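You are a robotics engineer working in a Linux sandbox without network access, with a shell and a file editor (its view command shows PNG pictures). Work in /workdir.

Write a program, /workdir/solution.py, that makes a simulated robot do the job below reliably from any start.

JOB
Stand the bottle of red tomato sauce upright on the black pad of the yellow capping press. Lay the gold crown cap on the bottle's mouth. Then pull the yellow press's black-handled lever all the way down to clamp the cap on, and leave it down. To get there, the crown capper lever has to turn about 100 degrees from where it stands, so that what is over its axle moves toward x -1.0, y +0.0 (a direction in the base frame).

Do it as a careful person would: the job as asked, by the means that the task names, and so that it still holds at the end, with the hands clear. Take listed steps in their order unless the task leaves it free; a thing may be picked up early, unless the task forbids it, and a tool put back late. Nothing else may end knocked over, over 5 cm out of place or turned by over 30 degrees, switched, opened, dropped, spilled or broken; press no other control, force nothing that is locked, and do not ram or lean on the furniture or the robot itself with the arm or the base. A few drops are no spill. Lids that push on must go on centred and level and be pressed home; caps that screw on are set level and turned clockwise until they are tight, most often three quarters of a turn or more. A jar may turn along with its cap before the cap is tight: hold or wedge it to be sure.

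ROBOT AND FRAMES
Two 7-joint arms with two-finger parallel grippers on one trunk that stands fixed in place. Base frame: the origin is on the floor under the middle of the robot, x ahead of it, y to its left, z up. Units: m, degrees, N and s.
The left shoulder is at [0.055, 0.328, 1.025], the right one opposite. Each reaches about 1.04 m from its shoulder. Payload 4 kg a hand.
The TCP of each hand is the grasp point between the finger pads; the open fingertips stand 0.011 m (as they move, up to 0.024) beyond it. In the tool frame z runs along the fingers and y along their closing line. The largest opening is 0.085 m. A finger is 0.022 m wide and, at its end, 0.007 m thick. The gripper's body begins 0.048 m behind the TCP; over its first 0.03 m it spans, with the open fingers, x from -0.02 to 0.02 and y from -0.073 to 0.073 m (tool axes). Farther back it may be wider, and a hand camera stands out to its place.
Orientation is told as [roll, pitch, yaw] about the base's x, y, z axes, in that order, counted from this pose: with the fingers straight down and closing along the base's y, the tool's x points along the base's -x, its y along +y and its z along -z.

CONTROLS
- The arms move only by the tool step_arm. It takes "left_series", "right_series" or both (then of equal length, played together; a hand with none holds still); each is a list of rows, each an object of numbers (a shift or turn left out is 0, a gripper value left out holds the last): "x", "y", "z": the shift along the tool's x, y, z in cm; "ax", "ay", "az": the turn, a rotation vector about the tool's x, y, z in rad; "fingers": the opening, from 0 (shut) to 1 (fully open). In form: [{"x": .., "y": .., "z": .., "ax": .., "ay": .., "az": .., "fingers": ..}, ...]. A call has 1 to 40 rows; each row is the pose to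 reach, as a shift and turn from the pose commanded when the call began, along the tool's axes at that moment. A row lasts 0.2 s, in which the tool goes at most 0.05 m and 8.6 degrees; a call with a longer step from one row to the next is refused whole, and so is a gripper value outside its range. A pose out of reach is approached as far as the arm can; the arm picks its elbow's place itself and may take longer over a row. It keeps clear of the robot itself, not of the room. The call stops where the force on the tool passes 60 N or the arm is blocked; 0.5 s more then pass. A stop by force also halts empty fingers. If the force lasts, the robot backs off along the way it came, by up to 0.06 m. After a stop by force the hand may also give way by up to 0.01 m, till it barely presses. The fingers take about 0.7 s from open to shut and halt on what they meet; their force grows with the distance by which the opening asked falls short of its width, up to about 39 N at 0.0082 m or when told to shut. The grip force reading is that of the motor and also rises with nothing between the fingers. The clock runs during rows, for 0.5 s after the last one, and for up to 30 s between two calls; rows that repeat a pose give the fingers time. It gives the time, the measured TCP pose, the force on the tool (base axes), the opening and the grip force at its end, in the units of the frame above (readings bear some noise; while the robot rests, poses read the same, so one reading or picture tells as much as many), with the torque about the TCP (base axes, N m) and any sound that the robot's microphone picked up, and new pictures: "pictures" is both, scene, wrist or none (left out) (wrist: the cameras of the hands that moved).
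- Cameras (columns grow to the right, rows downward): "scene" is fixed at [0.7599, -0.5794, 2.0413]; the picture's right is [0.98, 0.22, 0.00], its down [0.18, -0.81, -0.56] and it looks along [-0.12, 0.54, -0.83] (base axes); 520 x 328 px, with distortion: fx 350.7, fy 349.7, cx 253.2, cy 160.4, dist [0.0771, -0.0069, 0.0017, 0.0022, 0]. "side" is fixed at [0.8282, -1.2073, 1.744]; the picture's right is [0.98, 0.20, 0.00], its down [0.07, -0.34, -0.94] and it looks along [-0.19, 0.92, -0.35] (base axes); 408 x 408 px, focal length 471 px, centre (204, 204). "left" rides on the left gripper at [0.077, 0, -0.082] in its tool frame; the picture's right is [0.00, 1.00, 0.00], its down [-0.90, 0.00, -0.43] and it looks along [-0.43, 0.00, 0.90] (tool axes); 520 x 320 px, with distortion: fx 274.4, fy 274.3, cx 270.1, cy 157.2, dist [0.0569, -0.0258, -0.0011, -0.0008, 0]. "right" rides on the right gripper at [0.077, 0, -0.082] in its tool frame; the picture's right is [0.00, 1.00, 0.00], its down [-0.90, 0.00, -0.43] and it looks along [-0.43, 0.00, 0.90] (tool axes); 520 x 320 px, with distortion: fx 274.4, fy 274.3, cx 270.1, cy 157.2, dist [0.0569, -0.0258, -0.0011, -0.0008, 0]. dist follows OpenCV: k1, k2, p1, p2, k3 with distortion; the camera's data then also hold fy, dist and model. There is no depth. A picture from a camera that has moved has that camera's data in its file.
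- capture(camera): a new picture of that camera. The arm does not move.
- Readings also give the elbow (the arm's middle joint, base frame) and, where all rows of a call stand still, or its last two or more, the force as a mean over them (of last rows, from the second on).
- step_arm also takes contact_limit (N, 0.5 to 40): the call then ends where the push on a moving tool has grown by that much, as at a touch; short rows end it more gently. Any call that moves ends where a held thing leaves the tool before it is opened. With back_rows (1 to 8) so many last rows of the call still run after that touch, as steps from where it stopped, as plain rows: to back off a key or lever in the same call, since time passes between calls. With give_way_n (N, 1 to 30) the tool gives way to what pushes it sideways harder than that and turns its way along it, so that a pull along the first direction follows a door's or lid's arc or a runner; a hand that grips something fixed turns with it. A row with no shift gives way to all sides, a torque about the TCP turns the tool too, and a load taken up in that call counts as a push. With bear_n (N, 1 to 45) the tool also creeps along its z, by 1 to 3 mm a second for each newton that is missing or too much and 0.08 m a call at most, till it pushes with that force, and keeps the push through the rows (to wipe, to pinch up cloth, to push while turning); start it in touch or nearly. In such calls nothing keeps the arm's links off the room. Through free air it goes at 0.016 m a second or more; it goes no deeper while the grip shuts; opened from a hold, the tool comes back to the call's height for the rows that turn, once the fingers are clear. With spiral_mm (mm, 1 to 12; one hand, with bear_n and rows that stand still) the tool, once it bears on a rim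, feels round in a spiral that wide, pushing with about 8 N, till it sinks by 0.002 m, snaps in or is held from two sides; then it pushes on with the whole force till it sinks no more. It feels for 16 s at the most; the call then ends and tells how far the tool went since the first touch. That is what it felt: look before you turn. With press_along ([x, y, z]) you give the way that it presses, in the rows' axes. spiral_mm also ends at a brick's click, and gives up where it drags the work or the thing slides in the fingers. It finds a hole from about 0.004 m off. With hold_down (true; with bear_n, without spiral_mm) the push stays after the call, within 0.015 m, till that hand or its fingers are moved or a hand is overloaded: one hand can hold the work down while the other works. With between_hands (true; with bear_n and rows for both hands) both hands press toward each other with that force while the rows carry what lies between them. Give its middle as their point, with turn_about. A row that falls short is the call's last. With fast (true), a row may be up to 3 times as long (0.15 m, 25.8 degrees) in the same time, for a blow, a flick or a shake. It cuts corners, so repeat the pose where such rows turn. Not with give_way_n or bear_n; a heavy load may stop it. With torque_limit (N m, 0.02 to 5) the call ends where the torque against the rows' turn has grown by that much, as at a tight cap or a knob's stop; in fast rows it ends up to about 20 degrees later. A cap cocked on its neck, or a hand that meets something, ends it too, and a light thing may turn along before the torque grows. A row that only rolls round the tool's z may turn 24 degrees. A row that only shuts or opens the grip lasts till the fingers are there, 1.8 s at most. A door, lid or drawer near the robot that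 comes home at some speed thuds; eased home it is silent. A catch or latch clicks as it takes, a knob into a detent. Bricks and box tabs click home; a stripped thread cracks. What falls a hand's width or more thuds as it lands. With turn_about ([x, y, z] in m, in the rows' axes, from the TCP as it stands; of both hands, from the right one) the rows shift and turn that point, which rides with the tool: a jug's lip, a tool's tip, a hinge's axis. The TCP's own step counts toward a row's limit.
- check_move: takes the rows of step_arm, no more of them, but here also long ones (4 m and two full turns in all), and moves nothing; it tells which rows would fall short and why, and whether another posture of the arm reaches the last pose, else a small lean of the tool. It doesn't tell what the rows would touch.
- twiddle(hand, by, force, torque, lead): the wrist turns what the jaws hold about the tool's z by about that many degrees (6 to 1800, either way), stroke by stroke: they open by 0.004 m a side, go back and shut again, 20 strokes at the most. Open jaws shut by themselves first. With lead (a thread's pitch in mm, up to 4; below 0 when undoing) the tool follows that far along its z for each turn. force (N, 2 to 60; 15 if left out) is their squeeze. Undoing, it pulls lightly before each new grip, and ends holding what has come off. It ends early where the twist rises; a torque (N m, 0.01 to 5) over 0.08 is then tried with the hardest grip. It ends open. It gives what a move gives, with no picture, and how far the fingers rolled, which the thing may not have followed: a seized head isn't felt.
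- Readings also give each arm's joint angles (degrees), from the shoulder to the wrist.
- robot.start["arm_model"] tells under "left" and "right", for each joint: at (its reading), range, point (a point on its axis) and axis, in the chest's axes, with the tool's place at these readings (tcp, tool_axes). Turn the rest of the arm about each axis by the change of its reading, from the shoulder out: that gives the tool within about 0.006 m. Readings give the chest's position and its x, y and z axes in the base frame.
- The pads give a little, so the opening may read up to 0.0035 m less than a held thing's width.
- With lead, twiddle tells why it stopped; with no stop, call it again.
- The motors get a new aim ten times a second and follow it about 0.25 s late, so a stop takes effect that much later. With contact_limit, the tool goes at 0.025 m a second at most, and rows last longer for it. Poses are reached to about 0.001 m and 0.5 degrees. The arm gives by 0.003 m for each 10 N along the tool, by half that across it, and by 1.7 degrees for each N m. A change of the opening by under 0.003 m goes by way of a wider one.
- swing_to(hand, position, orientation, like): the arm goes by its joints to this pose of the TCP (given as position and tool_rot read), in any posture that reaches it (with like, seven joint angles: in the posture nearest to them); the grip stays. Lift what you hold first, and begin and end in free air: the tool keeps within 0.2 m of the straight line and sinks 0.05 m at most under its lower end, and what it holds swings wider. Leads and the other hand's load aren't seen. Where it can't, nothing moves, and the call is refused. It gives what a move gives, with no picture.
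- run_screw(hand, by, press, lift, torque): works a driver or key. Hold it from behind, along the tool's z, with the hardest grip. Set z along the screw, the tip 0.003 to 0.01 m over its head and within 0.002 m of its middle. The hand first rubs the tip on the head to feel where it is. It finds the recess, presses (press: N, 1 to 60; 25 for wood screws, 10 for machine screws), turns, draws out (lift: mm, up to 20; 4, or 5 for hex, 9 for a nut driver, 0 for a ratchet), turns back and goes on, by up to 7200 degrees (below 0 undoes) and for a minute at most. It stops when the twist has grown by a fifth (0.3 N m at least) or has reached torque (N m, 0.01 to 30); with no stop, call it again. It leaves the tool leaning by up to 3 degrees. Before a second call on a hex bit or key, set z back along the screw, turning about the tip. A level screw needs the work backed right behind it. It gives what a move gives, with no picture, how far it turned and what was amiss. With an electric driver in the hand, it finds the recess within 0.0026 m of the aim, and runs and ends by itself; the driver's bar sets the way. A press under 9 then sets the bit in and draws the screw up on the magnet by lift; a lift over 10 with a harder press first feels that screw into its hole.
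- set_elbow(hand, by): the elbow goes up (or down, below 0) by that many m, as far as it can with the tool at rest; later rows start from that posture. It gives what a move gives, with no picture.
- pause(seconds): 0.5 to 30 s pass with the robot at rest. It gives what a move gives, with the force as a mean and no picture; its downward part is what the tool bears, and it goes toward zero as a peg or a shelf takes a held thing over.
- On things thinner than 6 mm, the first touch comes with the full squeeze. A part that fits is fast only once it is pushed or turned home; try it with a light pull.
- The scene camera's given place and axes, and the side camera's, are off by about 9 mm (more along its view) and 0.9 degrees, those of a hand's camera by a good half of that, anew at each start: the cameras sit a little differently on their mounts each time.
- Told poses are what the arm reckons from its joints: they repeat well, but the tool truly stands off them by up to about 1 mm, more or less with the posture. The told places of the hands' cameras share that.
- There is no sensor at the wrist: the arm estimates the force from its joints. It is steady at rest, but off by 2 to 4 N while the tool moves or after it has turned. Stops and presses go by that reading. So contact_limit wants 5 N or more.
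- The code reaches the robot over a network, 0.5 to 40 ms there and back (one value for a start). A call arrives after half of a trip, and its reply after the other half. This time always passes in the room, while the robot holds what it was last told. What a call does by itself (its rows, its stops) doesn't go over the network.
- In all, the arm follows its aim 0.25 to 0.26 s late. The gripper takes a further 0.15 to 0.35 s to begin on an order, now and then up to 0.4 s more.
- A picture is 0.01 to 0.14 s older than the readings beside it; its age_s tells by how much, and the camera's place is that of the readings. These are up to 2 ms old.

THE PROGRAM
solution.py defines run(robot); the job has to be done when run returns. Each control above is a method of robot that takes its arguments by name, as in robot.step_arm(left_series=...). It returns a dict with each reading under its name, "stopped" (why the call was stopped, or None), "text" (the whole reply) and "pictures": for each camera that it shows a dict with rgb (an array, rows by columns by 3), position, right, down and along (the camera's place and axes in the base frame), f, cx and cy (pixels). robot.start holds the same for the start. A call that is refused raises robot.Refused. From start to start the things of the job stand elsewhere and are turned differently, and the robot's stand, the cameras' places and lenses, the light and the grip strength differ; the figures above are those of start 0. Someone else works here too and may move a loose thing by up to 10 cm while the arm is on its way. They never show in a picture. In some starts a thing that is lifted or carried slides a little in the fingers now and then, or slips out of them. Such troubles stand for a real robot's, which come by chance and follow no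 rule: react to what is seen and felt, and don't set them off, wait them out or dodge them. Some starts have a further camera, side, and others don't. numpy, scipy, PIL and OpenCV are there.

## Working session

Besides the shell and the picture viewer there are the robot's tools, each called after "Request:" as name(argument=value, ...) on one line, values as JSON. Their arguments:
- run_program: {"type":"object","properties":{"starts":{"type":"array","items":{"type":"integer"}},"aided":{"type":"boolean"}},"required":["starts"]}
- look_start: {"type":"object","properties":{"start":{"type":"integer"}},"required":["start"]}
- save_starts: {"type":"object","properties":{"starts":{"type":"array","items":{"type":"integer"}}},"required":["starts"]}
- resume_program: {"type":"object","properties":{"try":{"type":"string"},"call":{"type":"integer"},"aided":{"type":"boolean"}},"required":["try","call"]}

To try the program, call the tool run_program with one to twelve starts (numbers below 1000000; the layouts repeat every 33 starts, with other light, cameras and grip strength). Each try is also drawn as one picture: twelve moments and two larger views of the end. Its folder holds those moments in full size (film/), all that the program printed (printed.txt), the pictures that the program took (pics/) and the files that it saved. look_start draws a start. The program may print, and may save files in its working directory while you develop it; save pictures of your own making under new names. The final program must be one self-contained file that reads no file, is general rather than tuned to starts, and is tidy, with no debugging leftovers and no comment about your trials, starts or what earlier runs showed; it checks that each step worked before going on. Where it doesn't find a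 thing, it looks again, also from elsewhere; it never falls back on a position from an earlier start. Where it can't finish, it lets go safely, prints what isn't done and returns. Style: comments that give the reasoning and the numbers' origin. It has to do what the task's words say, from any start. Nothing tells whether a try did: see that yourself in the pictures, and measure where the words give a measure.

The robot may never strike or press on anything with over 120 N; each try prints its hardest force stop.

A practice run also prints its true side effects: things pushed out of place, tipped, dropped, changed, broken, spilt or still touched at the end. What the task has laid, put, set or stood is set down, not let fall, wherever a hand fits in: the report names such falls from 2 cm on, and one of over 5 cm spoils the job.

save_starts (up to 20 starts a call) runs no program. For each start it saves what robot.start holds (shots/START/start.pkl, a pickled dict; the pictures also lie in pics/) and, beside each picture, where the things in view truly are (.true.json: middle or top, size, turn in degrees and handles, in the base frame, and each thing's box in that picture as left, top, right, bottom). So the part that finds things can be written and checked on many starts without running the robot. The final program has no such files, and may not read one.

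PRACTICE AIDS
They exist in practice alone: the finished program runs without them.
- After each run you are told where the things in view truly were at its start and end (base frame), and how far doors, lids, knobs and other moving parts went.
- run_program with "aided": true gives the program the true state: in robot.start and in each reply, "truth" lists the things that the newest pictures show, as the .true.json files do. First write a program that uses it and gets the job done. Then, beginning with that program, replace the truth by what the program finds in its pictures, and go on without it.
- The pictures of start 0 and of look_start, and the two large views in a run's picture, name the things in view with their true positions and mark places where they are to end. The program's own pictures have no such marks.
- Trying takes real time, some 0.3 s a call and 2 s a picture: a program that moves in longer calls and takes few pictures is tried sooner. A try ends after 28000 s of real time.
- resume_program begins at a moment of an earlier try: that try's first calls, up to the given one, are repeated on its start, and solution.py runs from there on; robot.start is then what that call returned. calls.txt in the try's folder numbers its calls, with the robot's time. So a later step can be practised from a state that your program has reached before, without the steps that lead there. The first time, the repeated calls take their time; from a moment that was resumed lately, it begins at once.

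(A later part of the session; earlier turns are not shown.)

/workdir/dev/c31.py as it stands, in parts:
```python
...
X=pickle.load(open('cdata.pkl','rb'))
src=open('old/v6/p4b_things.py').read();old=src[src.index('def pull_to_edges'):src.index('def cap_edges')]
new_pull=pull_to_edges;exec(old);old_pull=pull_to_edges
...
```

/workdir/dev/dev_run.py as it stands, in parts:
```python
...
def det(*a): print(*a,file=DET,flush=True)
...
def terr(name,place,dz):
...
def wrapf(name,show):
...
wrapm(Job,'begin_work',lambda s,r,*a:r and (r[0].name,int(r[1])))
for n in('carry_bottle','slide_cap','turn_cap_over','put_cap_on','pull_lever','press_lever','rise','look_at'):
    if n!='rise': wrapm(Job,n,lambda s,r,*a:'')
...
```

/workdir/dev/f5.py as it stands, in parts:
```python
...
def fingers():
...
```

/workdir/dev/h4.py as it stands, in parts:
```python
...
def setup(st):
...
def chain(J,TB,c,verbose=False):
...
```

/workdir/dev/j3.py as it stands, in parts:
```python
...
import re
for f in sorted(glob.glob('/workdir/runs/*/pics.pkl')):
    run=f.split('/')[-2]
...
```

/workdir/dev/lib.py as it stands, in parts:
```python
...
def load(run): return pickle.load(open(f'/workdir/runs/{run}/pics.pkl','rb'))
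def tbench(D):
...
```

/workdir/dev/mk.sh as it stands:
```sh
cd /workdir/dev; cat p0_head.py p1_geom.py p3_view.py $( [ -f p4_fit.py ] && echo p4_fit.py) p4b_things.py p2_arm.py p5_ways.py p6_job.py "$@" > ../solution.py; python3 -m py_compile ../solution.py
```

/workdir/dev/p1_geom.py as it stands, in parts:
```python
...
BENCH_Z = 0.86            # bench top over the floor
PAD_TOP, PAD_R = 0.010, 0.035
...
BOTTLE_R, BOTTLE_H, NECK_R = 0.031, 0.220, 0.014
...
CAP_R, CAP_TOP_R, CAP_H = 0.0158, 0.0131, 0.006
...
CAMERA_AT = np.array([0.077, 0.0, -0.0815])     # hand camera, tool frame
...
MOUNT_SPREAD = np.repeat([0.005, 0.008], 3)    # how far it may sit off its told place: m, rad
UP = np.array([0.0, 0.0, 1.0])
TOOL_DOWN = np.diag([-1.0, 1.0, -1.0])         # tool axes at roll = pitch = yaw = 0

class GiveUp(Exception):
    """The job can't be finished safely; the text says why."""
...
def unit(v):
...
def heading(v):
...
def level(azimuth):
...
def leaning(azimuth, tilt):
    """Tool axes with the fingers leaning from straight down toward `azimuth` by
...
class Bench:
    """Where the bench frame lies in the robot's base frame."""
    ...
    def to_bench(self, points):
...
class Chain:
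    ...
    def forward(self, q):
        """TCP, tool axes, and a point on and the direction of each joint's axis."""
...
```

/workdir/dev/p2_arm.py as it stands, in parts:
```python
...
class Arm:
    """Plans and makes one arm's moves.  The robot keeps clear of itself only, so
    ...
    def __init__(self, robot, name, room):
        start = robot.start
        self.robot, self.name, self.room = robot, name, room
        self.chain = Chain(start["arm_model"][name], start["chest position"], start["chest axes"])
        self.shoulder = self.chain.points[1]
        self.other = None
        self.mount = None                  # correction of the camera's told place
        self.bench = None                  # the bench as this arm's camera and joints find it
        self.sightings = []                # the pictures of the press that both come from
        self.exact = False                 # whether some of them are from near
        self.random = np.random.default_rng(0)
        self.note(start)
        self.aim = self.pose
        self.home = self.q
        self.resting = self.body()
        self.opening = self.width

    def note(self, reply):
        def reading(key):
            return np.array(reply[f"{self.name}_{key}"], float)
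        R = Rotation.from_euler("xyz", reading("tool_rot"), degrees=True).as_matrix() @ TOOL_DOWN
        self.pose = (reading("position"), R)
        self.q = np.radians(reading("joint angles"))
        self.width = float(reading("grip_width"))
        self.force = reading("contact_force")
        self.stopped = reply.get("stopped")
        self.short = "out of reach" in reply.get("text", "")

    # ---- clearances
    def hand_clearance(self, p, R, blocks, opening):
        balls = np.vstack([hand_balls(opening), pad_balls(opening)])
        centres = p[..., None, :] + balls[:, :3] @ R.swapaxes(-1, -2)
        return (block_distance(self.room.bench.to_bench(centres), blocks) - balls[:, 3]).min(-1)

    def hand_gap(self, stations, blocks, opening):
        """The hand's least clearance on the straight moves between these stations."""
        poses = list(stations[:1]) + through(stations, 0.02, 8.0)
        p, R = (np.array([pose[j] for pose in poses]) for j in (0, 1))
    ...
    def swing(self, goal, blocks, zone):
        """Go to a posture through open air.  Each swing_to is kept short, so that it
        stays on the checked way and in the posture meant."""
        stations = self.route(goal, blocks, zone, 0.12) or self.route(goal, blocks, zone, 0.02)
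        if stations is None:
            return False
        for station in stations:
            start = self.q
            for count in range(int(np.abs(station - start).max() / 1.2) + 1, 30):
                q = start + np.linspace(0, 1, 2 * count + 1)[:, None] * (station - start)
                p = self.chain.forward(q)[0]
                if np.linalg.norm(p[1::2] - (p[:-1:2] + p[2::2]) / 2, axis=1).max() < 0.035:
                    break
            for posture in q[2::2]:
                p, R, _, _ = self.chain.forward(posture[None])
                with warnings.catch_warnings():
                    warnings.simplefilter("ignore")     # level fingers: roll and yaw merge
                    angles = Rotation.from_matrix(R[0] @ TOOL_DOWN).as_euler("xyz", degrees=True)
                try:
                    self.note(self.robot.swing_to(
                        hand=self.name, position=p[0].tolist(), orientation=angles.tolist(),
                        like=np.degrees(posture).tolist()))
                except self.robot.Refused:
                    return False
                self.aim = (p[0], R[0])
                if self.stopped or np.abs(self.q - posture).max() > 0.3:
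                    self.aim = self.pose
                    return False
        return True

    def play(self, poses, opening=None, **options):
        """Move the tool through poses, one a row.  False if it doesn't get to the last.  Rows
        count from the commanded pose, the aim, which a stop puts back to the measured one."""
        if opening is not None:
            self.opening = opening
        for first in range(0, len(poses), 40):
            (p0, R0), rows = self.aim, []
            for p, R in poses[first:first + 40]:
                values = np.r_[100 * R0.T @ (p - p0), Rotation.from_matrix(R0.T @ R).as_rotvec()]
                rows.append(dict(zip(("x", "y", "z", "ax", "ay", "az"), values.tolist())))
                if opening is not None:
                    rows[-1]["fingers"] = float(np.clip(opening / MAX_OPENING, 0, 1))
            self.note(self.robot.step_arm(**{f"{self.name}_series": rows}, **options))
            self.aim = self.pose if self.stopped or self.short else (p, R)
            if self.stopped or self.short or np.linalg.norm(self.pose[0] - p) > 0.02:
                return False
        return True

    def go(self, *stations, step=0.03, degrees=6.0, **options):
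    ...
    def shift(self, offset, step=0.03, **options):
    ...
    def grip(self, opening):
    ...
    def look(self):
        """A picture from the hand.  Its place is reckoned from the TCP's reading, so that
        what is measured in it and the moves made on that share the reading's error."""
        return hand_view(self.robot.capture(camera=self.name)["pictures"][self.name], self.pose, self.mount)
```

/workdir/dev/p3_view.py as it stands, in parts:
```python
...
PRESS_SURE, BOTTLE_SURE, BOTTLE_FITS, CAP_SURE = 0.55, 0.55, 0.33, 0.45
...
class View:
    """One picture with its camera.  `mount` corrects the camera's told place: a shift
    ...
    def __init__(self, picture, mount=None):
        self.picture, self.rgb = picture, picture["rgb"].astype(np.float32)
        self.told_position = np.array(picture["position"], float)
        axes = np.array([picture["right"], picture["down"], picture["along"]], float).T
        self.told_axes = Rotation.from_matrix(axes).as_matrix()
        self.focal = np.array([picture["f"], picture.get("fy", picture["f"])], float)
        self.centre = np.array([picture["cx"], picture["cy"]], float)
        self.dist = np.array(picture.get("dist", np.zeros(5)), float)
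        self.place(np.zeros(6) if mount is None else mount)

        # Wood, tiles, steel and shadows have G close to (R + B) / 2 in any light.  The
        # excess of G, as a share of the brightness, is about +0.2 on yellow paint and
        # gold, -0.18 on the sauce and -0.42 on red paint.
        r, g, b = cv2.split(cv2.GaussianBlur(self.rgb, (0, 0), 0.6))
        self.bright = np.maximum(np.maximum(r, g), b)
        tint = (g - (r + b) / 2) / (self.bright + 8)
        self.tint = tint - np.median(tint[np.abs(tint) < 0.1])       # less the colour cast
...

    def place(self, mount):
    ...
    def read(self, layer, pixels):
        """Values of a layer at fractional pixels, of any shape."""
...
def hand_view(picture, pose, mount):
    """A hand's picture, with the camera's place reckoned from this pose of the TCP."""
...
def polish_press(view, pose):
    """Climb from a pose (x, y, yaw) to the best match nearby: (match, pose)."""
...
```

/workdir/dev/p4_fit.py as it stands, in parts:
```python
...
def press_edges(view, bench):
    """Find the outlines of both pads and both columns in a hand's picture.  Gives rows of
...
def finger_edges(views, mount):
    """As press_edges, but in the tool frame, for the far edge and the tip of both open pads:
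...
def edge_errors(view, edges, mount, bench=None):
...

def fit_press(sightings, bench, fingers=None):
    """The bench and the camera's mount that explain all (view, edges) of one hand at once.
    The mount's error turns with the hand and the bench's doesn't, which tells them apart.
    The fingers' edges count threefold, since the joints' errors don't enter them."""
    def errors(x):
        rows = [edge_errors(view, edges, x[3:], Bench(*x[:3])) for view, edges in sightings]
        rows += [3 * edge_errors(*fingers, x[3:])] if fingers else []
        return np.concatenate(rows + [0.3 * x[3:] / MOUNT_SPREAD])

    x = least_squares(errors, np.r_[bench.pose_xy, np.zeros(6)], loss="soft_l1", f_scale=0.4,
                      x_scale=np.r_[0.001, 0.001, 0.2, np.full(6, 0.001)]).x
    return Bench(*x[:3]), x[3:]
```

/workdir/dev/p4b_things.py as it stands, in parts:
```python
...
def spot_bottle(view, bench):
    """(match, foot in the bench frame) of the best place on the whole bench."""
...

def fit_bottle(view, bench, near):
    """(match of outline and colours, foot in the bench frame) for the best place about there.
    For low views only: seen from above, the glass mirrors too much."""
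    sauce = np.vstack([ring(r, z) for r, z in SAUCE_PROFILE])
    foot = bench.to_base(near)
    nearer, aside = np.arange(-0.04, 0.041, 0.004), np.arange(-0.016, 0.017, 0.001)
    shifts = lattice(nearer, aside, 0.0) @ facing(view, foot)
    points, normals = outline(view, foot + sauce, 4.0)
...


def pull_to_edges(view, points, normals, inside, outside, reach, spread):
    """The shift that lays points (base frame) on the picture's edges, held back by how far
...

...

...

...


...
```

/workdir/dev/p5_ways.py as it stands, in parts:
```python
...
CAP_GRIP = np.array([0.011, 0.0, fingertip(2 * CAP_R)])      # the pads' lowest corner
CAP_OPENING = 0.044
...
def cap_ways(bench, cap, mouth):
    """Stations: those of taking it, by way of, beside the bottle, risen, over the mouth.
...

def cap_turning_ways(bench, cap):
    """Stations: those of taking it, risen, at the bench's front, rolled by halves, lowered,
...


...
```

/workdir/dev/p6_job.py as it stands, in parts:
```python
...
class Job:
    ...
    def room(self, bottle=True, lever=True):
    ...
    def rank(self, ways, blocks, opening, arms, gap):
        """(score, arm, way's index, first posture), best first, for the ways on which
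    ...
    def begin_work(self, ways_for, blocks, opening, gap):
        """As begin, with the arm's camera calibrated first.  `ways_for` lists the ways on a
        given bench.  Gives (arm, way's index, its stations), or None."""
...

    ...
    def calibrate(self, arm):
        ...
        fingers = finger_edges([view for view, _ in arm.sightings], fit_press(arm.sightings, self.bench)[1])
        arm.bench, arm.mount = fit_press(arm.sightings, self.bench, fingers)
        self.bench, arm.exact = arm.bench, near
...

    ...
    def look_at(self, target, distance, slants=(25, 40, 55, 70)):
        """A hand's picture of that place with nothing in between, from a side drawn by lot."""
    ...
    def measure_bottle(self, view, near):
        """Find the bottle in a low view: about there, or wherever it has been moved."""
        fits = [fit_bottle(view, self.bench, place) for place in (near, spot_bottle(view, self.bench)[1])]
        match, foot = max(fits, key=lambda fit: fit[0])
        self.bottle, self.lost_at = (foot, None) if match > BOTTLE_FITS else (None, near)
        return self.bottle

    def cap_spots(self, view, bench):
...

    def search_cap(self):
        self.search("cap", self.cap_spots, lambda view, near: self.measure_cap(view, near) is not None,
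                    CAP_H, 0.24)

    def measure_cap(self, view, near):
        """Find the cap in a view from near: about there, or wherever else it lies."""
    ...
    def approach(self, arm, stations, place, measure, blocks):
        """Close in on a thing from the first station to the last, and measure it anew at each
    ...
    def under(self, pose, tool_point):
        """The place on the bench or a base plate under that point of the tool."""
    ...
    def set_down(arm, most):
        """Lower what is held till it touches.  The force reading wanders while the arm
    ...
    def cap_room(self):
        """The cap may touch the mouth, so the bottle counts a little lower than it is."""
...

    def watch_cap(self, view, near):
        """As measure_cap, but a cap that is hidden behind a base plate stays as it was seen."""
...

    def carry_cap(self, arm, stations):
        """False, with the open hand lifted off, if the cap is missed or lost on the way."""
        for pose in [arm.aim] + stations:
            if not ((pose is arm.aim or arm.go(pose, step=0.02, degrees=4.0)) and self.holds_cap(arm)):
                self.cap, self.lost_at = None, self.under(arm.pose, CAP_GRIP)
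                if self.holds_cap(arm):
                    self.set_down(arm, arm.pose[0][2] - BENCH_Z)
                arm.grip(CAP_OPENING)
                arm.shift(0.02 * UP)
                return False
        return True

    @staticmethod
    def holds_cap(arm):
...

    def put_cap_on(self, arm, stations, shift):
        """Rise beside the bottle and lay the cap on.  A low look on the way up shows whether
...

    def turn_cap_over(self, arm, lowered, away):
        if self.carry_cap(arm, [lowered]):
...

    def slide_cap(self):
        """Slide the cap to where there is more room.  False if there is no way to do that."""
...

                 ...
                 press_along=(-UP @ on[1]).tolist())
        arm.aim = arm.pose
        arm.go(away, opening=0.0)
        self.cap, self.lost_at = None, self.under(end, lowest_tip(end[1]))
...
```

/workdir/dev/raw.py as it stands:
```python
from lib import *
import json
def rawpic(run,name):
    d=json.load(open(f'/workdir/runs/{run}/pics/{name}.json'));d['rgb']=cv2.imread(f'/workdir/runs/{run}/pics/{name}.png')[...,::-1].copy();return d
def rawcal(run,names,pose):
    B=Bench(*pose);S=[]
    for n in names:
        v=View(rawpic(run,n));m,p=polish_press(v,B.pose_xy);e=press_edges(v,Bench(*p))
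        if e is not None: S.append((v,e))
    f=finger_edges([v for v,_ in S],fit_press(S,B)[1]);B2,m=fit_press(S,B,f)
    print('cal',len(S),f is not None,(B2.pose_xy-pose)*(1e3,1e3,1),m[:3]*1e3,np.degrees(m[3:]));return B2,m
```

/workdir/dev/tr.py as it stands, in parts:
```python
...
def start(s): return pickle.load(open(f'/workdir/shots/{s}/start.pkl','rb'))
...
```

```bash
cd /workdir/dev; cat h4.py; echo ------; cat h7.py; echo -----; cat dev_resume.py; echo ----; cat dev_tol.py; echo; cat tr.py
```

```text
exec(open('h1.py').read().split("if __name__")[0])
def wrap(d): return (d+180)%360-180
def setup(st):
    J,b,c,TB=mk(st);J.bench=TB;J.doubt=0;J.wine=wine_blocks(spot_wine(0,0));J.bottle=ON_PAD;J.done=1;return J,b,c,TB
def chain(J,TB,c,verbose=False):
    o=''
    for k in range(5):
        if J.rank(cap_ways(TB,c,J.mouth()),J.cap_room(),CAP_OPENING,J.arms,0.002): return o+'T'
        bl=J.room()+BENCH_TOP;W=cap_sliding_ways(TB,c,J.room(),lambda pose:any(arm.reaches([pose]) and arm.hand_gap([pose], bl, 0.0) > 0.001 for arm in J.arms))
        r=J.rank(W,bl,0.0,J.arms,0.001)
        if not r: return o+'X'
        st=W[r[0][2]][1];e=st[2];c0=c
        roll=0 if (e[1]@CAMERA_AT)[2]<(e[1]@(CAMERA_AT*(-1,1,1)))[2] else 180
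        c=standing(TB.to_bench(e[0]+e[1]@lowest_tip(e[1])));o+='s'
        if verbose: print('   slide',c0,c,r[0][1].name,'az %.0f tilt %.0f roll %d'%(wrap(heading(e[1][:,2])-TB.pose_xy[2]),np.degrees(np.arccos(-e[1][2,2])),roll),'score %.2f'%r[0][0])
    return o+'X'
if __name__=='__main__':
  for st in map(int,sys.argv[1:]):
    J,b,c,TB=setup(st);t=time.time();out=[]
    for r in (0.05,0.075,0.1):
        row=''
        for a in range(0,360,30):
            p=c+r*level(a)
            if p[0]<-0.18 or block_distance(p[None]+0.003*UP,J.room())[0]<CAP_R: row+='    -';continue
            row+='%5s'%chain(J,TB,p)
        out.append(row)
    print(st,c[:2],'%.0fs'%(time.time()-t));print('\n'.join(out),flush=True)
------
exec(open("h4.py").read().split("\nif __name__")[0])
for st in map(int,sys.argv[1:]):
    J,b,c,TB=setup(st);J.done=0;t=time.time();out=[];bl=J.room(bottle=False)
    for r in (0.06,0.1):
        row=''
        for a in range(0,360,45):
            p=b+r*level(a)
            if p[0]<-0.17 or block_distance(p[None]+0.003*UP,bl)[0]<BOTTLE_R: row+='     -';continue
            W=bottle_ways(TB,p);rk=J.rank(W,bl,MAX_OPENING,J.arms,0.004)
            row+='%6s'%('X' if not rk else 'T%d'%(100*rk[0][1].strain(W[rk[0][2]][1])))
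        out.append(row)
    print('%2d'%st,b[:2],'|'.join(out),'%.0fs'%(time.time()-t),flush=True)
-----

_run2=run
def run(robot):
    S=robot.start
    if 'arm_model' not in S: S['arm_model']=pickle.load(open('/workdir/shots/22/start.pkl','rb'))['arm_model'];print('model added')
    if 'scene' not in (S.get('pictures') or {}):
        r=robot.capture(camera='scene');S['pictures']=dict(r['pictures']);S['truth']=r.get('truth',[])
    _run2(robot)
----
def tb(self,name,dz):
    t=LOG.truth[name];q=LOG.truth['capper bottle stand'];p=Bench(q['top'][0],q['top'][1],q['yaw']+90).to_bench(t['centre'])-dz*UP
    if t.get('tilt',0)>3: print('   TILT',name,t['tilt'],p)
    p[2]=min((0,PAD_TOP,PAD_TOP+BOTTLE_H),key=lambda z:abs(z-p[2]));return p
OFFS={}
def stand_bottle(self):
    global ON_PAD
    key=tuple(LOG.truth['capper bottle stand']['top'][:2]);self.off=np.array(OFFS[key])*1e-3;print('offsets',self.off)
    self.search_bottle()
    arm,stations=self.begin_work(lambda: bottle_ways(self.bench,self.bottle),self.room(bottle=False),MAX_OPENING,0.004)
    shift=self.approach(arm,stations[:3],self.bottle,self.measure_bottle)
    o=self.bench.R@np.r_[self.off[:2],0]
    stations=stations[:6]+[(p+o,R) for p,R in stations[6:]]
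    self.carry_bottle(arm,stations,shift)
Job.stand_bottle=stand_bottle
def lay_cap(self):
    for _ in range(4):
        if self.cap is None: self.search_cap()
        if self.cap[2]>0.1: return
        mouth=self.bottle+BOTTLE_H*UP
        direct=self.rank(cap_ways(self.bench,self.cap,mouth),self.cap_room(),CAP_OPENING,self.arms,0.002)
        if not direct and self.slide_cap(): continue
        arm,stations=self.begin_work(lambda: cap_ways(self.bench,self.cap,mouth),self.cap_room(),CAP_OPENING,0.002)
        if self.take_cap(arm,stations) and self.carry_cap(arm,stations[4:7]):
            self.put_cap_on(arm,stations[6],(stations[7][0]+self.bench.R@np.r_[self.off[2:],0],stations[7][1]))
Job.lay_cap=lay_cap
OFFS[(0.786, -0.09)]=(0, 0, 0, 4)
OFFS[(0.81, -0.089)]=(0, 0, -7, 0)
OFFS[(0.786, 0.11)]=(0, 5, 0, 0)
OFFS[(0.56, -0.686)]=(-9, 0, 0, 0)
OFFS[(0.736, -0.04)]=(0, -3, 0, -3)
OFFS[(0.686, 0.56)]=(0, 0, 0, 10)

import json,glob,pickle,numpy as np
from base import *
def truth(s):
    T={}
    for f in glob.glob(f'/workdir/shots/{s}/pics/*.true.json'):
        for x in json.load(open(f))['things']: T.setdefault(x['name'],x)
    return T
def start(s): return pickle.load(open(f'/workdir/shots/{s}/start.pkl','rb'))
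def frame(s):
    p=truth(s)['capper bottle stand']; return np.array(p['top'])-[0,0,0.01],Rz(p['yaw']+90)
```

```bash
cd /workdir/dev; mkdir -p old/v9; cp p*.py old/v9/; python3 - <<'E'
import re
def sub(f,a,b,n=1):
    s=open(f).read();assert s.count(a)==n,(f,a,s.count(a));open(f,'w').write(s.replace(a,b))

# ---- joint offsets
sub('p1_geom.py','''UP = np.array([0.0, 0.0, 1.0])
''','''JOINT_SPREAD = 0.005      # the same for a joint's zero, in an arm that is out of true
UP = np.array([0.0, 0.0, 1.0])
''')
sub('p3_view.py','''        self.place(np.zeros(6) if mount is None else mount)
''','''        self.sway = np.zeros((6, 7))       # what a radian of each joint adds to that correction
        self.place(np.zeros(6) if mount is None else mount)
''')
s=open('p4_fit.py').read()
i=s.index('def fit_press');
s=s[:i]+'''def fit_press(sightings, bench, fingers=None):
    """The bench, the camera's mount and the joints' offsets that explain all (view, edges) of
    one hand at once.  The mount's error turns with the hand and the bench's doesn't, which tells
    them apart.  The fingers' edges count threefold, since the joints' errors don't enter them."""
    def misses(x):
        return np.concatenate([edge_errors(view, edges, x[3:9] + view.sway @ x[9:], Bench(*x[:3]))
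                               for view, edges in sightings])

    def costs(x):
        rows = [3 * edge_errors(*fingers, x[3:9])] if fingers else []
        return np.concatenate(rows + [misses(x), 0.3 * x[3:9] / MOUNT_SPREAD, x[9:] / JOINT_SPREAD])

    scale, true_arm = np.r_[0.001, 0.001, 0.2, np.full(13, 0.001)], np.zeros(7)
    x = least_squares(lambda x: costs(np.r_[x, true_arm]), np.r_[bench.pose_xy, np.zeros(6)],
                      loss="soft_l1", f_scale=0.4, x_scale=scale[:9]).x
    x = np.r_[x, true_arm]
    # With a true arm half of the edges fit to 0.35 pixels, and free joints would only fit noise.
    if np.median(np.abs(misses(x))) > 0.45 and len(sightings) > 3:
        x = least_squares(costs, x, loss="cauchy", f_scale=0.8, x_scale=scale).x
    return Bench(*x[:3]), x[3:9], x[9:]
'''
open('p4_fit.py','w').write(s)

f='p2_arm.py'
sub(f,'''        self.mount = None                  # correction of the camera's told place
''','''        self.mount = np.zeros(6)           # correction of the camera's told place
        self.offsets = np.zeros(7)         # and of the joints' readings
''')
sub(f,'''that both come from''','''that these come from''')
sub(f,'''        self.aim = self.pose
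        self.home = self.q
''','''        self.told_aim = self.told_pose     # the pose last commanded
        self.home = self.q
''')
sub(f,'''        self.pose = (reading("position"), R)
''','''        self.told_pose = (reading("position"), R)
''')
sub(f,'''    # ---- clearances
''','''    def truly(self, pose):
        """A pose as the robot tells it, corrected for the joints' offsets in the present posture."""
        (p, true_p), (R, true_R), _, _ = self.chain.forward(np.array([self.q, self.q + self.offsets]))
        return pose[0] + true_p - p, true_R @ R.T @ pose[1]

    @property
    def pose(self):
        return self.truly(self.told_pose)

    @property
    def aim(self):
        return self.truly(self.told_aim)

    # ---- clearances
''')
sub(f,'''                self.aim = (p[0], R[0])
                if self.stopped or np.abs(self.q - posture).max() > 0.3:
                    self.aim = self.pose
''','''                self.told_aim = (p[0], R[0])
                if self.stopped or np.abs(self.q - posture).max() > 0.3:
                    self.told_aim = self.told_pose
''')
sub(f,'''            self.aim = self.pose if self.stopped or self.short else (p, R)
            if self.stopped or self.short or np.linalg.norm(self.pose[0] - p) > 0.02:
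                return False
''','''            if self.stopped or self.short:
                self.told_aim = self.told_pose
                return False
            told_p, told_R = self.told_aim
            self.told_aim = (told_p + told_R @ R0.T @ (p - p0), told_R @ R0.T @ R)
            if np.linalg.norm(self.pose[0] - p) > 0.02:
                return False
''')
sub(f,'''        return hand_view(self.robot.capture(camera=self.name)["pictures"][self.name], self.pose, self.mount)
''','''        view = hand_view(self.robot.capture(camera=self.name)["pictures"][self.name], self.told_pose, None)
        _, _, [points], [axes] = self.chain.forward(self.q[None])
        view.sway = np.hstack([np.cross(axes, view.position - points) @ view.axes, axes @ view.axes]).T
        view.place(self.mount + view.sway @ self.offsets)
        return view
''')
f='p6_job.py'
sub(f,'arm.bench, arm.mount = fit_press','arm.bench, arm.mount, arm.offsets = fit_press')
sub(f,'''        arm.aim = arm.pose
''','''        arm.told_aim = arm.told_pose
''')
sub(f,'''        for pose in [arm.aim] + stations:
            if not ((pose is arm.aim or arm.go(pose, step=0.02, degrees=4.0)) and self.holds_cap(arm)):
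                self.cap, self.lost_at = None, self.under(arm.pose, CAP_GRIP)
                if self.holds_cap(arm):
                    self.set_down(arm, arm.pose[0][2] - BENCH_Z)
                arm.grip(CAP_OPENING)
                arm.shift(0.02 * UP)
                return False
        return True
''','''        if self.holds_cap(arm) and all(arm.go(pose, step=0.02, degrees=4.0) and self.holds_cap(arm)
                                       for pose in stations):
            return True
        self.cap, self.lost_at = None, self.under(arm.pose, CAP_GRIP)
        if self.holds_cap(arm):
            self.set_down(arm, arm.pose[0][2] - BENCH_Z)
        arm.grip(CAP_OPENING)
        arm.shift(0.02 * UP)
        return False
''')
E
cat > j5.py <<'E'
from lib import *
for f in sorted(glob.glob('/workdir/runs/*/pics.pkl')):
    run=f.split('/')[-2]
    if int(run[:3])<19: continue
    try: D=load(run);TB=Bench(*tbench(D))
    except Exception as e: continue
    for cam in('left','right'):
        S=[]
        for p in D['pics']:
            if p['cam']==cam and 'calibrate' in p['tag']:
                v=hand_view(p['pic'],p['pose'],None);m,pose=polish_press(v,TB.pose_xy);e=press_edges(v,Bench(*pose))
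                if e is not None: S.append((v,e))
        if len(S)<4: continue
        o=''
        for T in ([S[:4],S] if len(S)>4 else [S]):
            fg=finger_edges([v for v,_ in T],fit_press(T,TB)[1]);B,m,_=fit_press(T,TB,fg)
            o+=' %d:%.2f'%(len(T),np.median(np.abs(np.concatenate([edge_errors(v,e,m,B) for v,e in T]))))
        print(run[4:],cam[0],o,end=' | ',flush=True)
E
timeout 570 python3 j5.py
```

```text
start10 l  4:0.27 9:0.30 | start10 r  4:0.29 8:0.39 | start16 r  4:0.26 8:0.35 | start21 l  4:0.27 | start21 r  4:0.24 8:0.36 | start22 l  4:0.22 8:0.37 | start23 l  4:0.23 8:0.35 | start24 r  4:0.19 8:0.30 | start25 l  4:0.45 | start25 r  4:0.20 7:0.25 | start31 l  4:0.32 | start31 r  4:0.20 8:0.29 | start26 l  4:0.43 | start26 r  4:0.27 8:0.34 | start27 r  4:0.30 8:0.41 | start28 l  4:0.24 | start28 r  4:0.31 8:0.45 | start29 l  4:0.22 9:0.32 | start30 l  4:0.28 | start30 r  4:0.27 7:0.40 | start32 l  4:0.25 8:0.31 | start58 l  4:0.28 | start58 r  4:0.25 8:0.31 | start64 l  4:0.26 | start64 r  4:0.27 8:0.35 | start32 l  4:0.25 8:0.31 | start0 l  4:0.27 | start0 r  4:0.24 8:0.27 | start16 r  4:0.25 8:0.32 | start2 l  4:0.22 8:0.28 | start16 r  4:0.26 8:0.31 | start18 l  4:0.32 | start18 r  4:0.31 7:0.38 | start2 l  4:0.24 9:0.28 | start7 l  4:0.29 | start7 r  4:0.27 8:0.38 | start121 l  4:0.19 8:0.26 | start121 l  4:0.21 8:0.24 | start121 l  4:0.21 7:0.22 | start3 l  4:0.32 | start3 r  4:0.27 9:0.39 | start5 l  4:0.27 8:0.35 | start204 r  4:0.37 8:0.83 | start222 r  4:0.19 8:0.28 | start228 l  4:0.32 | start228 r  4:0.31 8:0.41 | 
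```

```bash
cd /workdir/dev; for f in p*.py; do diff -q $f old/v9/$f; done; diff old/v9/p6_job.py p6_job.py; sed -n '/^def fit_press/,$p' p4_fit.py
```

```text
Files p1_geom.py and old/v9/p1_geom.py differ
Files p2_arm.py and old/v9/p2_arm.py differ
Files p3_view.py and old/v9/p3_view.py differ
Files p4_fit.py and old/v9/p4_fit.py differ
Files p6_job.py and old/v9/p6_job.py differ
180c180
<         arm.bench, arm.mount = fit_press(arm.sightings, self.bench, fingers)
---
>         arm.bench, arm.mount, arm.offsets = fit_press(arm.sightings, self.bench, fingers)
416,424c416,424
<         for pose in [arm.aim] + stations:
<             if not ((pose is arm.aim or arm.go(pose, step=0.02, degrees=4.0)) and self.holds_cap(arm)):
<                 self.cap, self.lost_at = None, self.under(arm.pose, CAP_GRIP)
<                 if self.holds_cap(arm):
<                     self.set_down(arm, arm.pose[0][2] - BENCH_Z)
<                 arm.grip(CAP_OPENING)
<                 arm.shift(0.02 * UP)
<                 return False
<         return True
---
>         if self.holds_cap(arm) and all(arm.go(pose, step=0.02, degrees=4.0) and self.holds_cap(arm)
>                                        for pose in stations):
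>             return True
>         self.cap, self.lost_at = None, self.under(arm.pose, CAP_GRIP)
>         if self.holds_cap(arm):
>             self.set_down(arm, arm.pose[0][2] - BENCH_Z)
>         arm.grip(CAP_OPENING)
>         arm.shift(0.02 * UP)
>         return False
477c477
<         arm.aim = arm.pose
---
>         arm.told_aim = arm.told_pose
def fit_press(sightings, bench, fingers=None):
    """The bench, the camera's mount and the joints' offsets that explain all (view, edges) of
    one hand at once.  The mount's error turns with the hand and the bench's doesn't, which tells
    them apart.  The fingers' edges count threefold, since the joints' errors don't enter them."""
    def misses(x):
        return np.concatenate([edge_errors(view, edges, x[3:9] + view.sway @ x[9:], Bench(*x[:3]))
                               for view, edges in sightings])

    def costs(x):
        rows = [3 * edge_errors(*fingers, x[3:9])] if fingers else []
        return np.concatenate(rows + [misses(x), 0.3 * x[3:9] / MOUNT_SPREAD, x[9:] / JOINT_SPREAD])

    scale, true_arm = np.r_[0.001, 0.001, 0.2, np.full(13, 0.001)], np.zeros(7)
    x = least_squares(lambda x: costs(np.r_[x, true_arm]), np.r_[bench.pose_xy, np.zeros(6)],
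                      loss="soft_l1", f_scale=0.4, x_scale=scale[:9]).x
    x = np.r_[x, true_arm]
    # With a true arm half of the edges fit to 0.35 pixels, and free joints would only fit noise.
    if np.median(np.abs(misses(x))) > 0.45 and len(sightings) > 3:
        x = least_squares(costs, x, loss="cauchy", f_scale=0.8, x_scale=scale).x
    return Bench(*x[:3]), x[3:9], x[9:]
```

```bash
cd /workdir/dev; python3 - <<'E'
def sub(f,a,b,n=1):
    s=open(f).read();assert s.count(a)==n,(f,a,s.count(a));open(f,'w').write(s.replace(a,b))
sub('p4_fit.py','''    # With a true arm half of the edges fit to 0.35 pixels, and free joints would only fit noise.
    if np.median(np.abs(misses(x))) > 0.45 and len(sightings) > 3:
''','''    # With a true arm half of the edges fit to 0.45 pixels, and offsets would only fit the noise.
    if np.median(np.abs(misses(x))) > 0.52 and len(sightings) > 3:
''')
sub('p4b_things.py','''def fit_bottle(view, bench, near):
    """(match of outline and colours, foot in the bench frame) for the best place about there.
    For low views only: seen from above, the glass mirrors too much."""
''','''def fit_bottle(view, bench, near, doubt):
    """(match of outline and colours, foot in the bench frame) for the best place up to `doubt`
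    nearer or farther.  For low views only: seen from above, the glass mirrors too much."""
''')
sub('p4b_things.py','''    nearer, aside = np.arange(-0.04, 0.041, 0.004), np.arange(-0.016, 0.017, 0.001)
''','''    nearer, aside = np.arange(-doubt, doubt + 0.001, 0.004), np.arange(-0.016, 0.017, 0.001)
''')
sub('p4b_things.py','''def pull_to_edges(''','''def find_bottle(view, bench, near):
    """The bottle's foot, or None: about there, or wherever it has been moved.  The place itself
    gets a try of its own, for with the fingers in the picture a wide search can stray."""
    tries = [(near, 0.0), (near, 0.04), (spot_bottle(view, bench)[1], 0.04)]
    match, foot = max((fit_bottle(view, bench, *where) for where in tries), key=lambda fit: fit[0])
    return foot if match > BOTTLE_FITS else None


def pull_to_edges(''')
f='p6_job.py'
sub(f,'''        """Find the bottle in a low view: about there, or wherever it has been moved."""
        fits = [fit_bottle(view, self.bench, place) for place in (near, spot_bottle(view, self.bench)[1])]
        match, foot = max(fits, key=lambda fit: fit[0])
        self.bottle, self.lost_at = (foot, None) if match > BOTTLE_FITS else (None, near)
        return self.bottle
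''','''        self.bottle = find_bottle(view, self.bench, near)
        self.lost_at = near if self.bottle is None else None
        return self.bottle
''')
sub(f,'''    def search_cap(self):
''','''    def search_cap(self):
        if self.lost_at is not None and np.linalg.norm((self.lost_at - self.bottle)[:2]) < BOTTLE_R:
            self.lost_at = self.mouth()
''')
s=open(f).read()
i=s.index('    def lay_cap');j=s.index('    def watch_cap')
s=s[:i]+'''    def cap_is_on(self, within):
        return self.cap is not None and not self.flipped and np.linalg.norm(self.cap - self.mouth()) < within

    def lay_cap(self):
        """Till the cap is seen on the mouth (True), or the bottle is no longer on the pad."""
        barred = 0
        for attempt in range(12):
            if self.bottle is None:
                return False
            if self.cap is None:
                self.search_cap()
            # The bell centres a cap from 0.005 m off and jams on one 0.008 m off.
            if self.cap_is_on(min(0.0036 + 0.0004 * attempt, 0.006)):
                return True
            if self.cap[2] > PAD_TOP:
                self.right_cap()
            elif not (self.fetch_cap() or self.slide_cap()):
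                self.cap, barred = None, barred + 1       # it may have been mistaken
                if barred == 3:
                    raise GiveUp("no arm finds a clear way for the cap")
        raise GiveUp("the cap won't lie on the middle of the bottle's mouth")

    def fetch_cap(self):
        """Take the cap and put it on, or turn it if it lies upside down.  False if there is no way."""
        place, mouth, blocks, turning = self.cap, self.mouth(), self.cap_room(), self.flipped
        begun = self.begin_work(lambda bench: cap_turning_ways(bench, place) if turning
                                else cap_ways(bench, place, mouth), blocks, CAP_OPENING, 0.002)
        if not begun:
            return False
        arm, _, stations = begun
        shift = self.approach(arm, stations[:3], place, self.watch_cap, blocks)
        if shift is None:
            return True
        if self.flipped != turning:
            arm.go(stations[1], stations[0])
            return True
        stations = [(p + shift, R) for p, R in stations[:4]] + stations[4:]
        arm.grip(0.0)
        if self.carry_cap(arm, stations[3:-2]):
            if turning:
                self.turn_cap_over(arm, *stations[-2:])
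            else:
                self.raise_cap(arm, stations)
        return True

'''+s[j:]
i=s.index('    def put_cap_on');j=s.index('    def turn_cap_over')
s=s[:i]+'''    def raise_cap(self, arm, stations):
        """Rise beside the bottle and put the cap on.  Low looks on the way up show whether the
        bottle still stands where it was put; if not, the cap goes back to its place."""
        beside, risen, over = stations[-3:]
        for rise in (0.06, 0.09):
            if not self.carry_cap(arm, [(beside[0] + rise * UP, beside[1])]):
                return
            seen = find_bottle(arm.look(), self.bench, self.bottle)
            if seen is not None and np.linalg.norm(seen - self.bottle) < 0.005:
                if self.carry_cap(arm, [risen, over]):
                    self.put_cap_on(arm, over, risen)
                return
        if self.carry_cap(arm, stations[5:1:-1]):
            arm.grip(CAP_OPENING)
            arm.go(stations[1], stations[0])
        self.bottle, self.lost_at = None, self.bottle

    def put_cap_on(self, arm, over, away):
        """Lower the cap onto the mouth, let go, back out just over it and look."""
        arm.shift(-0.0077 * UP, step=0.002)
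        arm.grip(CAP_OPENING)
        # From 0.04 m farther off the cap shows clear of the fingers.  So flat a view errs by up
        # to 0.005 m along its line, so all but a plain result is looked at again from above.
        arm.go(over, (over[0] + 0.04 * unit(away[0] - over[0]), over[1]), step=0.008)
        self.measure_cap(arm.look(), self.mouth())
        arm.go(away, step=0.02)
        if not self.cap_is_on(0.003):
            self.cap, self.lost_at = None, self.mouth()

    def right_cap(self):
        """Lift a cap that lies off the mouth's middle and put it on anew."""
        place, mouth = self.cap, self.mouth()
        self.cap, self.lost_at = None, mouth
        begun = not self.flipped and self.begin_work(
            lambda bench: cap_righting_ways(bench, place, mouth), self.cap_room(), CAP_OPENING, 0.002)
        if begun:
            arm, _, (away, above, grip, over) = begun
            arm.go(above, grip, step=0.008)
            arm.grip(0.0)
            if self.carry_cap(arm, [above, over]):
                self.put_cap_on(arm, over, away)

'''+s[j:]
open(f,'w').write(s)
sub('p5_ways.py','''def cap_turning_ways(''','''def cap_righting_ways(bench, cap, mouth):
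    """Stations for a cap that lies on the mouth: away, over the cap, grip, over the mouth."""
    return [(-0.01 * abs(abs(put) - 35),
             [bench.pose(p, leaning(put, 45), CAP_GRIP) for p in
              (mouth + 0.012 * UP - 0.11 * level(put), cap + 0.008 * UP, cap + 0.0003 * UP, mouth + 0.008 * UP)])
            for put in range(-45, 61, 15)]


def cap_turning_ways(''')
sub('dev_log.py',"","",n=len(open('dev_log.py').read())+1)
s=open('dev_run.py').read() if False else None
E
grep -n "put_cap_on\|fit_bottle" dev_*.py | cut -c1-220
sed -i "s/'turn_cap_over','put_cap_on'/'turn_cap_over','put_cap_on','right_cap'/" dev_run.py
cat >> dev_run.py <<'E'
wrapf('find_bottle',lambda r,*a:'%s %s'%(None if r is None else (r*1e3).round(1),terr('sauce bottle',r,0.11)))
wrapf('fit_press',lambda r,*a:np.degrees(r[2]).round(2) if r[2].any() else '')
E
cat > h8.py <<'E'
exec(open("h4.py").read().split("\nif __name__")[0])
for st in map(int,sys.argv[1:]):
    J,b,c,TB=setup(st);m=J.mouth();o='%2d'%st
    for off in((5,0),(-5,3),(0,-8),(9,4)):
        W=cap_righting_ways(TB,m+np.r_[off,0]*1e-3,m);r=J.rank(W,J.cap_room(),CAP_OPENING,J.arms,0.002)
        o+=' %d'%len({e[2] for e in r})
    a=J.arms[0]
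    if st==0:
        for _,s in W: print(['%.1f'%(1e3*a.hand_gap([(s[3][0]+k*UP,s[3][1])],J.room(bottle=False),CAP_OPENING)) for k in(0,0.01,0.02)],'%.1f'%(1e3*a.hand_gap([(s[3][0]-0.03*s[3][1][:,2],s[3][1])],J.room(bottle=False),CAP_OPENING)))
    for a in J.arms: a.exact=True;a.bench=TB
    Arm.look=lambda s:s
    a=J.look_at(m+CAP_H*UP,0.24)
    if a:
        eye=TB.to_bench(a.pose[0]+a.pose[1]@CAMERA_AT)-m;o+=' look d %.2f elev %.0f az %.0f'%(np.linalg.norm(eye),np.degrees(np.arcsin(unit(eye)[2])),heading(-eye))
    else: o+=' NOLOOK'
    print(o,flush=True)
E
timeout 560 python3 h8.py $(seq 0 32)
```

```text
dev_run.py:24:wrapf('fit_bottle',lambda r,*a:'%.2f'%r[0]);wrapf('fit_cap',lambda r,*a:'%.2f %s %s'%(r[0],(r[1]*1e3).round(1),'F' if a[3] else ''));wrapf('spot_bottle',lambda r,*a:'%.2f %s'%(r[0],(r[1]*1e3).round(0)))
dev_run.py:36:for n in('carry_bottle','slide_cap','turn_cap_over','put_cap_on','pull_lever','press_lever','rise','look_at'):
dev_tol.py:25:            self.put_cap_on(arm,stations[6],(stations[7][0]+self.bench.R@np.r_[self.off[2:],0],stations[7][1]))
['3.1', '3.0', '3.0'] 23.3
['2.4', '2.4', '2.4'] 23.4
['4.5', '4.5', '4.5'] 23.8
['8.1', '8.1', '8.1'] 23.8
['4.5', '4.5', '4.5'] 23.8
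['2.4', '2.4', '2.4'] 23.4
['3.1', '3.0', '3.0'] 23.3
['2.3', '1.5', '1.4'] 12.8
 0 1 7 6 0 look d 0.24 elev 51 az -30
 1 1 4 4 0 look d 0.24 elev 36 az -30
 2 1 8 6 0 look d 0.24 elev 36 az 15
 3 1 8 6 0 look d 0.30 elev 36 az 30
 4 1 8 6 0 look d 0.24 elev 36 az -0
 5 1 7 5 0 look d 0.24 elev 36 az -15
 6 1 6 6 0 look d 0.24 elev 36 az 90
 7 0 4 3 0 look d 0.24 elev 36 az -15
 8 1 8 6 0 look d 0.24 elev 36 az 0
 9 0 4 3 0 look d 0.24 elev 36 az -15
10 1 8 6 0 look d 0.24 elev 36 az -15
11 1 8 6 0 look d 0.24 elev 36 az 0
12 0 4 3 0 look d 0.24 elev 36 az -15
13 0 4 3 0 look d 0.24 elev 36 az -15
14 0 4 3 0 look d 0.24 elev 36 az -15
15 0 4 3 0 look d 0.24 elev 36 az -15
16 1 6 6 0 look d 0.24 elev 36 az 90
17 1 8 6 0 look d 0.24 elev 36 az 0
18 1 8 6 0 look d 0.30 elev 36 az 30
19 1 4 4 0 look d 0.24 elev 36 az -30
20 1 8 6 0 look d 0.24 elev 36 az 0
21 1 4 4 0 look d 0.24 elev 36 az -30
22 1 8 6 0 look d 0.24 elev 36 az -15
23 1 8 6 0 look d 0.24 elev 36 az 0
24 1 8 6 0 look d 0.30 elev 36 az 30
25 0 4 3 0 look d 0.24 elev 36 az -15
26 1 4 4 0 look d 0.24 elev 36 az -30
27 1 6 6 0 look d 0.24 elev 36 az 90
28 1 4 4 0 look d 0.24 elev 36 az -30
29 1 7 5 0 look d 0.24 elev 36 az -15
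30 0 4 3 0 look d 0.24 elev 36 az -15
31 1 4 4 0 look d 0.24 elev 36 az -30
32 1 8 6 0 look d 0.24 elev 36 az -15
```

```bash
cd /workdir/dev; python3 - <<'E'
s=open('p5_ways.py').read()
i=s.index('def cap_righting_ways');j=s.index('def cap_turning_ways')
s=s[:i]+'''def cap_righting_ways(bench, cap, mouth):
    """Stations for a cap that lies on the mouth: away, over the cap, grip, over the mouth.
    Up there the hand can lie flatter, and so reaches farther under the bell."""
    ways = []
    for put in range(-45, 61, 15):
        points = [mouth + 0.012 * UP - 0.11 * level(put), cap + 0.008 * UP, cap + 0.0003 * UP,
                  mouth + 0.008 * UP]
        ways += [(-0.01 * abs(abs(put) - 35), [bench.pose(p, leaning(put, tilt), CAP_GRIP) for p in points])
                 for tilt in (52, 60)]
    return ways


'''+s[j:]
open('p5_ways.py','w').write(s)
s=open('p6_job.py').read()
open('p6_job.py','w').write(s)
E
timeout 560 python3 h8.py 0 1 3 7 9 12 19 22 25 30 31
cat > c40.py <<'E'
from raw import *
R=lambda s:['%03d_right'%int(x) for x in s.split()]
import raw
def rawcal(run,names,pose):
    B=Bench(*pose);S=[]
    for n in names:
        v=View(rawpic(run,n));m,p=polish_press(v,B.pose_xy);e=press_edges(v,Bench(*p))
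        if e is not None: S.append((v,e))
    f=finger_edges([v for v,_ in S],fit_press(S,B)[1]);return fit_press(S,B,f)[:2]
run='033_start222';B,m=rawcal(run,R('5 9 15 20 33 37 40 49'),np.array([0.736,-0.04,0.]))
for n in R('108 131 151 154 169 184 202 204 219 250'):
    v=View(rawpic(run,n),m);near=np.array([0.001,0.001,0.01]);print(n,[(round(a,2),(b[:2]*1e3).round(1)) for a,b in(fit_bottle(v,B,near,d) for d in(0,0.004,0.04))],find_bottle(v,B,near))
E
python3 c40.py
```

```text
['17.7', '16.8', '16.4'] 31.4
['34.7', '29.1', '21.3'] 38.2
['17.7', '16.8', '16.4'] 31.4
['35.1', '29.1', '21.3'] 38.2
['19.8', '19.0', '16.4'] 31.4
['35.1', '29.1', '21.3'] 38.2
['23.3', '22.2', '16.4'] 31.4
['35.1', '29.1', '21.3'] 38.2
['19.8', '19.0', '16.4'] 31.4
['35.1', '29.1', '21.3'] 38.2
['17.7', '16.8', '16.4'] 31.4
['35.1', '29.1', '21.3'] 38.2
['17.7', '16.8', '16.4'] 31.4
['34.7', '29.1', '21.3'] 38.2
['15.2', '10.2', '8.6'] 26.5
['29.5', '23.9', '20.4'] 38.2
 0 16 16 16 16 look d 0.24 elev 51 az -30
 1 10 11 9 9 look d 0.24 elev 36 az -30
 3 16 16 16 16 look d 0.30 elev 36 az 30
 7 10 10 9 10 look d 0.24 elev 36 az -15
 9 10 10 9 10 look d 0.24 elev 36 az -15
12 10 10 9 10 look d 0.24 elev 36 az -15
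19 10 11 9 9 look d 0.24 elev 36 az -30
22 16 16 16 16 look d 0.24 elev 36 az -15
25 10 10 9 10 look d 0.24 elev 36 az -15
30 10 10 9 10 look d 0.24 elev 36 az -15
31 10 11 9 9 look d 0.24 elev 36 az -30
108_right [(np.float64(0.7), array([1.3, 1.1])), (np.float64(0.69), array([1.3, 1. ])), (np.float64(0.69), array([1.3, 1. ]))] [0.   0.   0.01]
131_right [(np.float64(0.57), array([-0.7, -1.2])), (np.float64(0.57), array([-0.7, -1.2])), (np.float64(0.57), array([-0.7, -1.2]))] [-0.   -0.    0.01]
151_right [(np.float64(0.83), array([2.3, 0.3])), (np.float64(0.83), array([2.3, 0.3])), (np.float64(0.83), array([2.3, 0.3]))] [0.   0.   0.01]
154_right [(np.float64(0.83), array([1. , 0.3])), (np.float64(0.83), array([1. , 0.3])), (np.float64(0.83), array([1. , 0.3]))] [0.   0.   0.01]
169_right [(np.float64(0.81), array([ 2.8, -0.2])), (np.float64(0.81), array([ 2.8, -0.2])), (np.float64(0.81), array([ 2.8, -0.2]))] [ 0.   -0.    0.01]
184_right [(np.float64(0.62), array([ 0.2, -1.7])), (np.float64(0.63), array([ 0.3, -1.8])), (np.float64(0.61), array([ 0.1, -1.8]))] [ 0.   -0.    0.01]
202_right [(np.float64(0.81), array([ 2.9, -0. ])), (np.float64(0.81), array([ 2.9, -0. ])), (np.float64(0.81), array([ 2.9, -0. ]))] [ 0.   -0.    0.01]
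204_right [(np.float64(0.83), array([ 1.7, -0.3])), (np.float64(0.83), array([ 1.7, -0.3])), (np.float64(0.83), array([ 1.7, -0.3]))] [ 0.   -0.    0.01]
219_right [(np.float64(0.83), array([2.8, 0.4])), (np.float64(0.83), array([2.8, 0.4])), (np.float64(0.83), array([2.8, 0.4]))] [0.   0.   0.01]
250_right [(np.float64(0.61), array([-0.8, -1. ])), (np.float64(0.61), array([-0.7, -0.9])), (np.float64(0.51), array([11. , 15.9]))] [-0.   -0.    0.01]
```

```bash
cd /workdir/dev; cat > dev_off.py <<'E'

_pc=_Job.put_cap_on;FIRST=[1]
def pc(self,arm,over,away):
    if FIRST:
        FIRST.pop();a=float(self.robot.start['truth'][0].get('centre',[0.3])[0])*7919%360;o=0.006*level(a)
        if o[0]>0.002: o[0]=-o[0]
        det('FORCED',o*1e3);over=(over[0]+self.bench.R@o,over[1]);arm.go(over)
    _pc(self,arm,over,away)
_Job.put_cap_on=pc
E
sh mk.sh dev_log.py dev_run.py dev_off.py; awk 'length>112' p*.py
```

```text
(no output)
```

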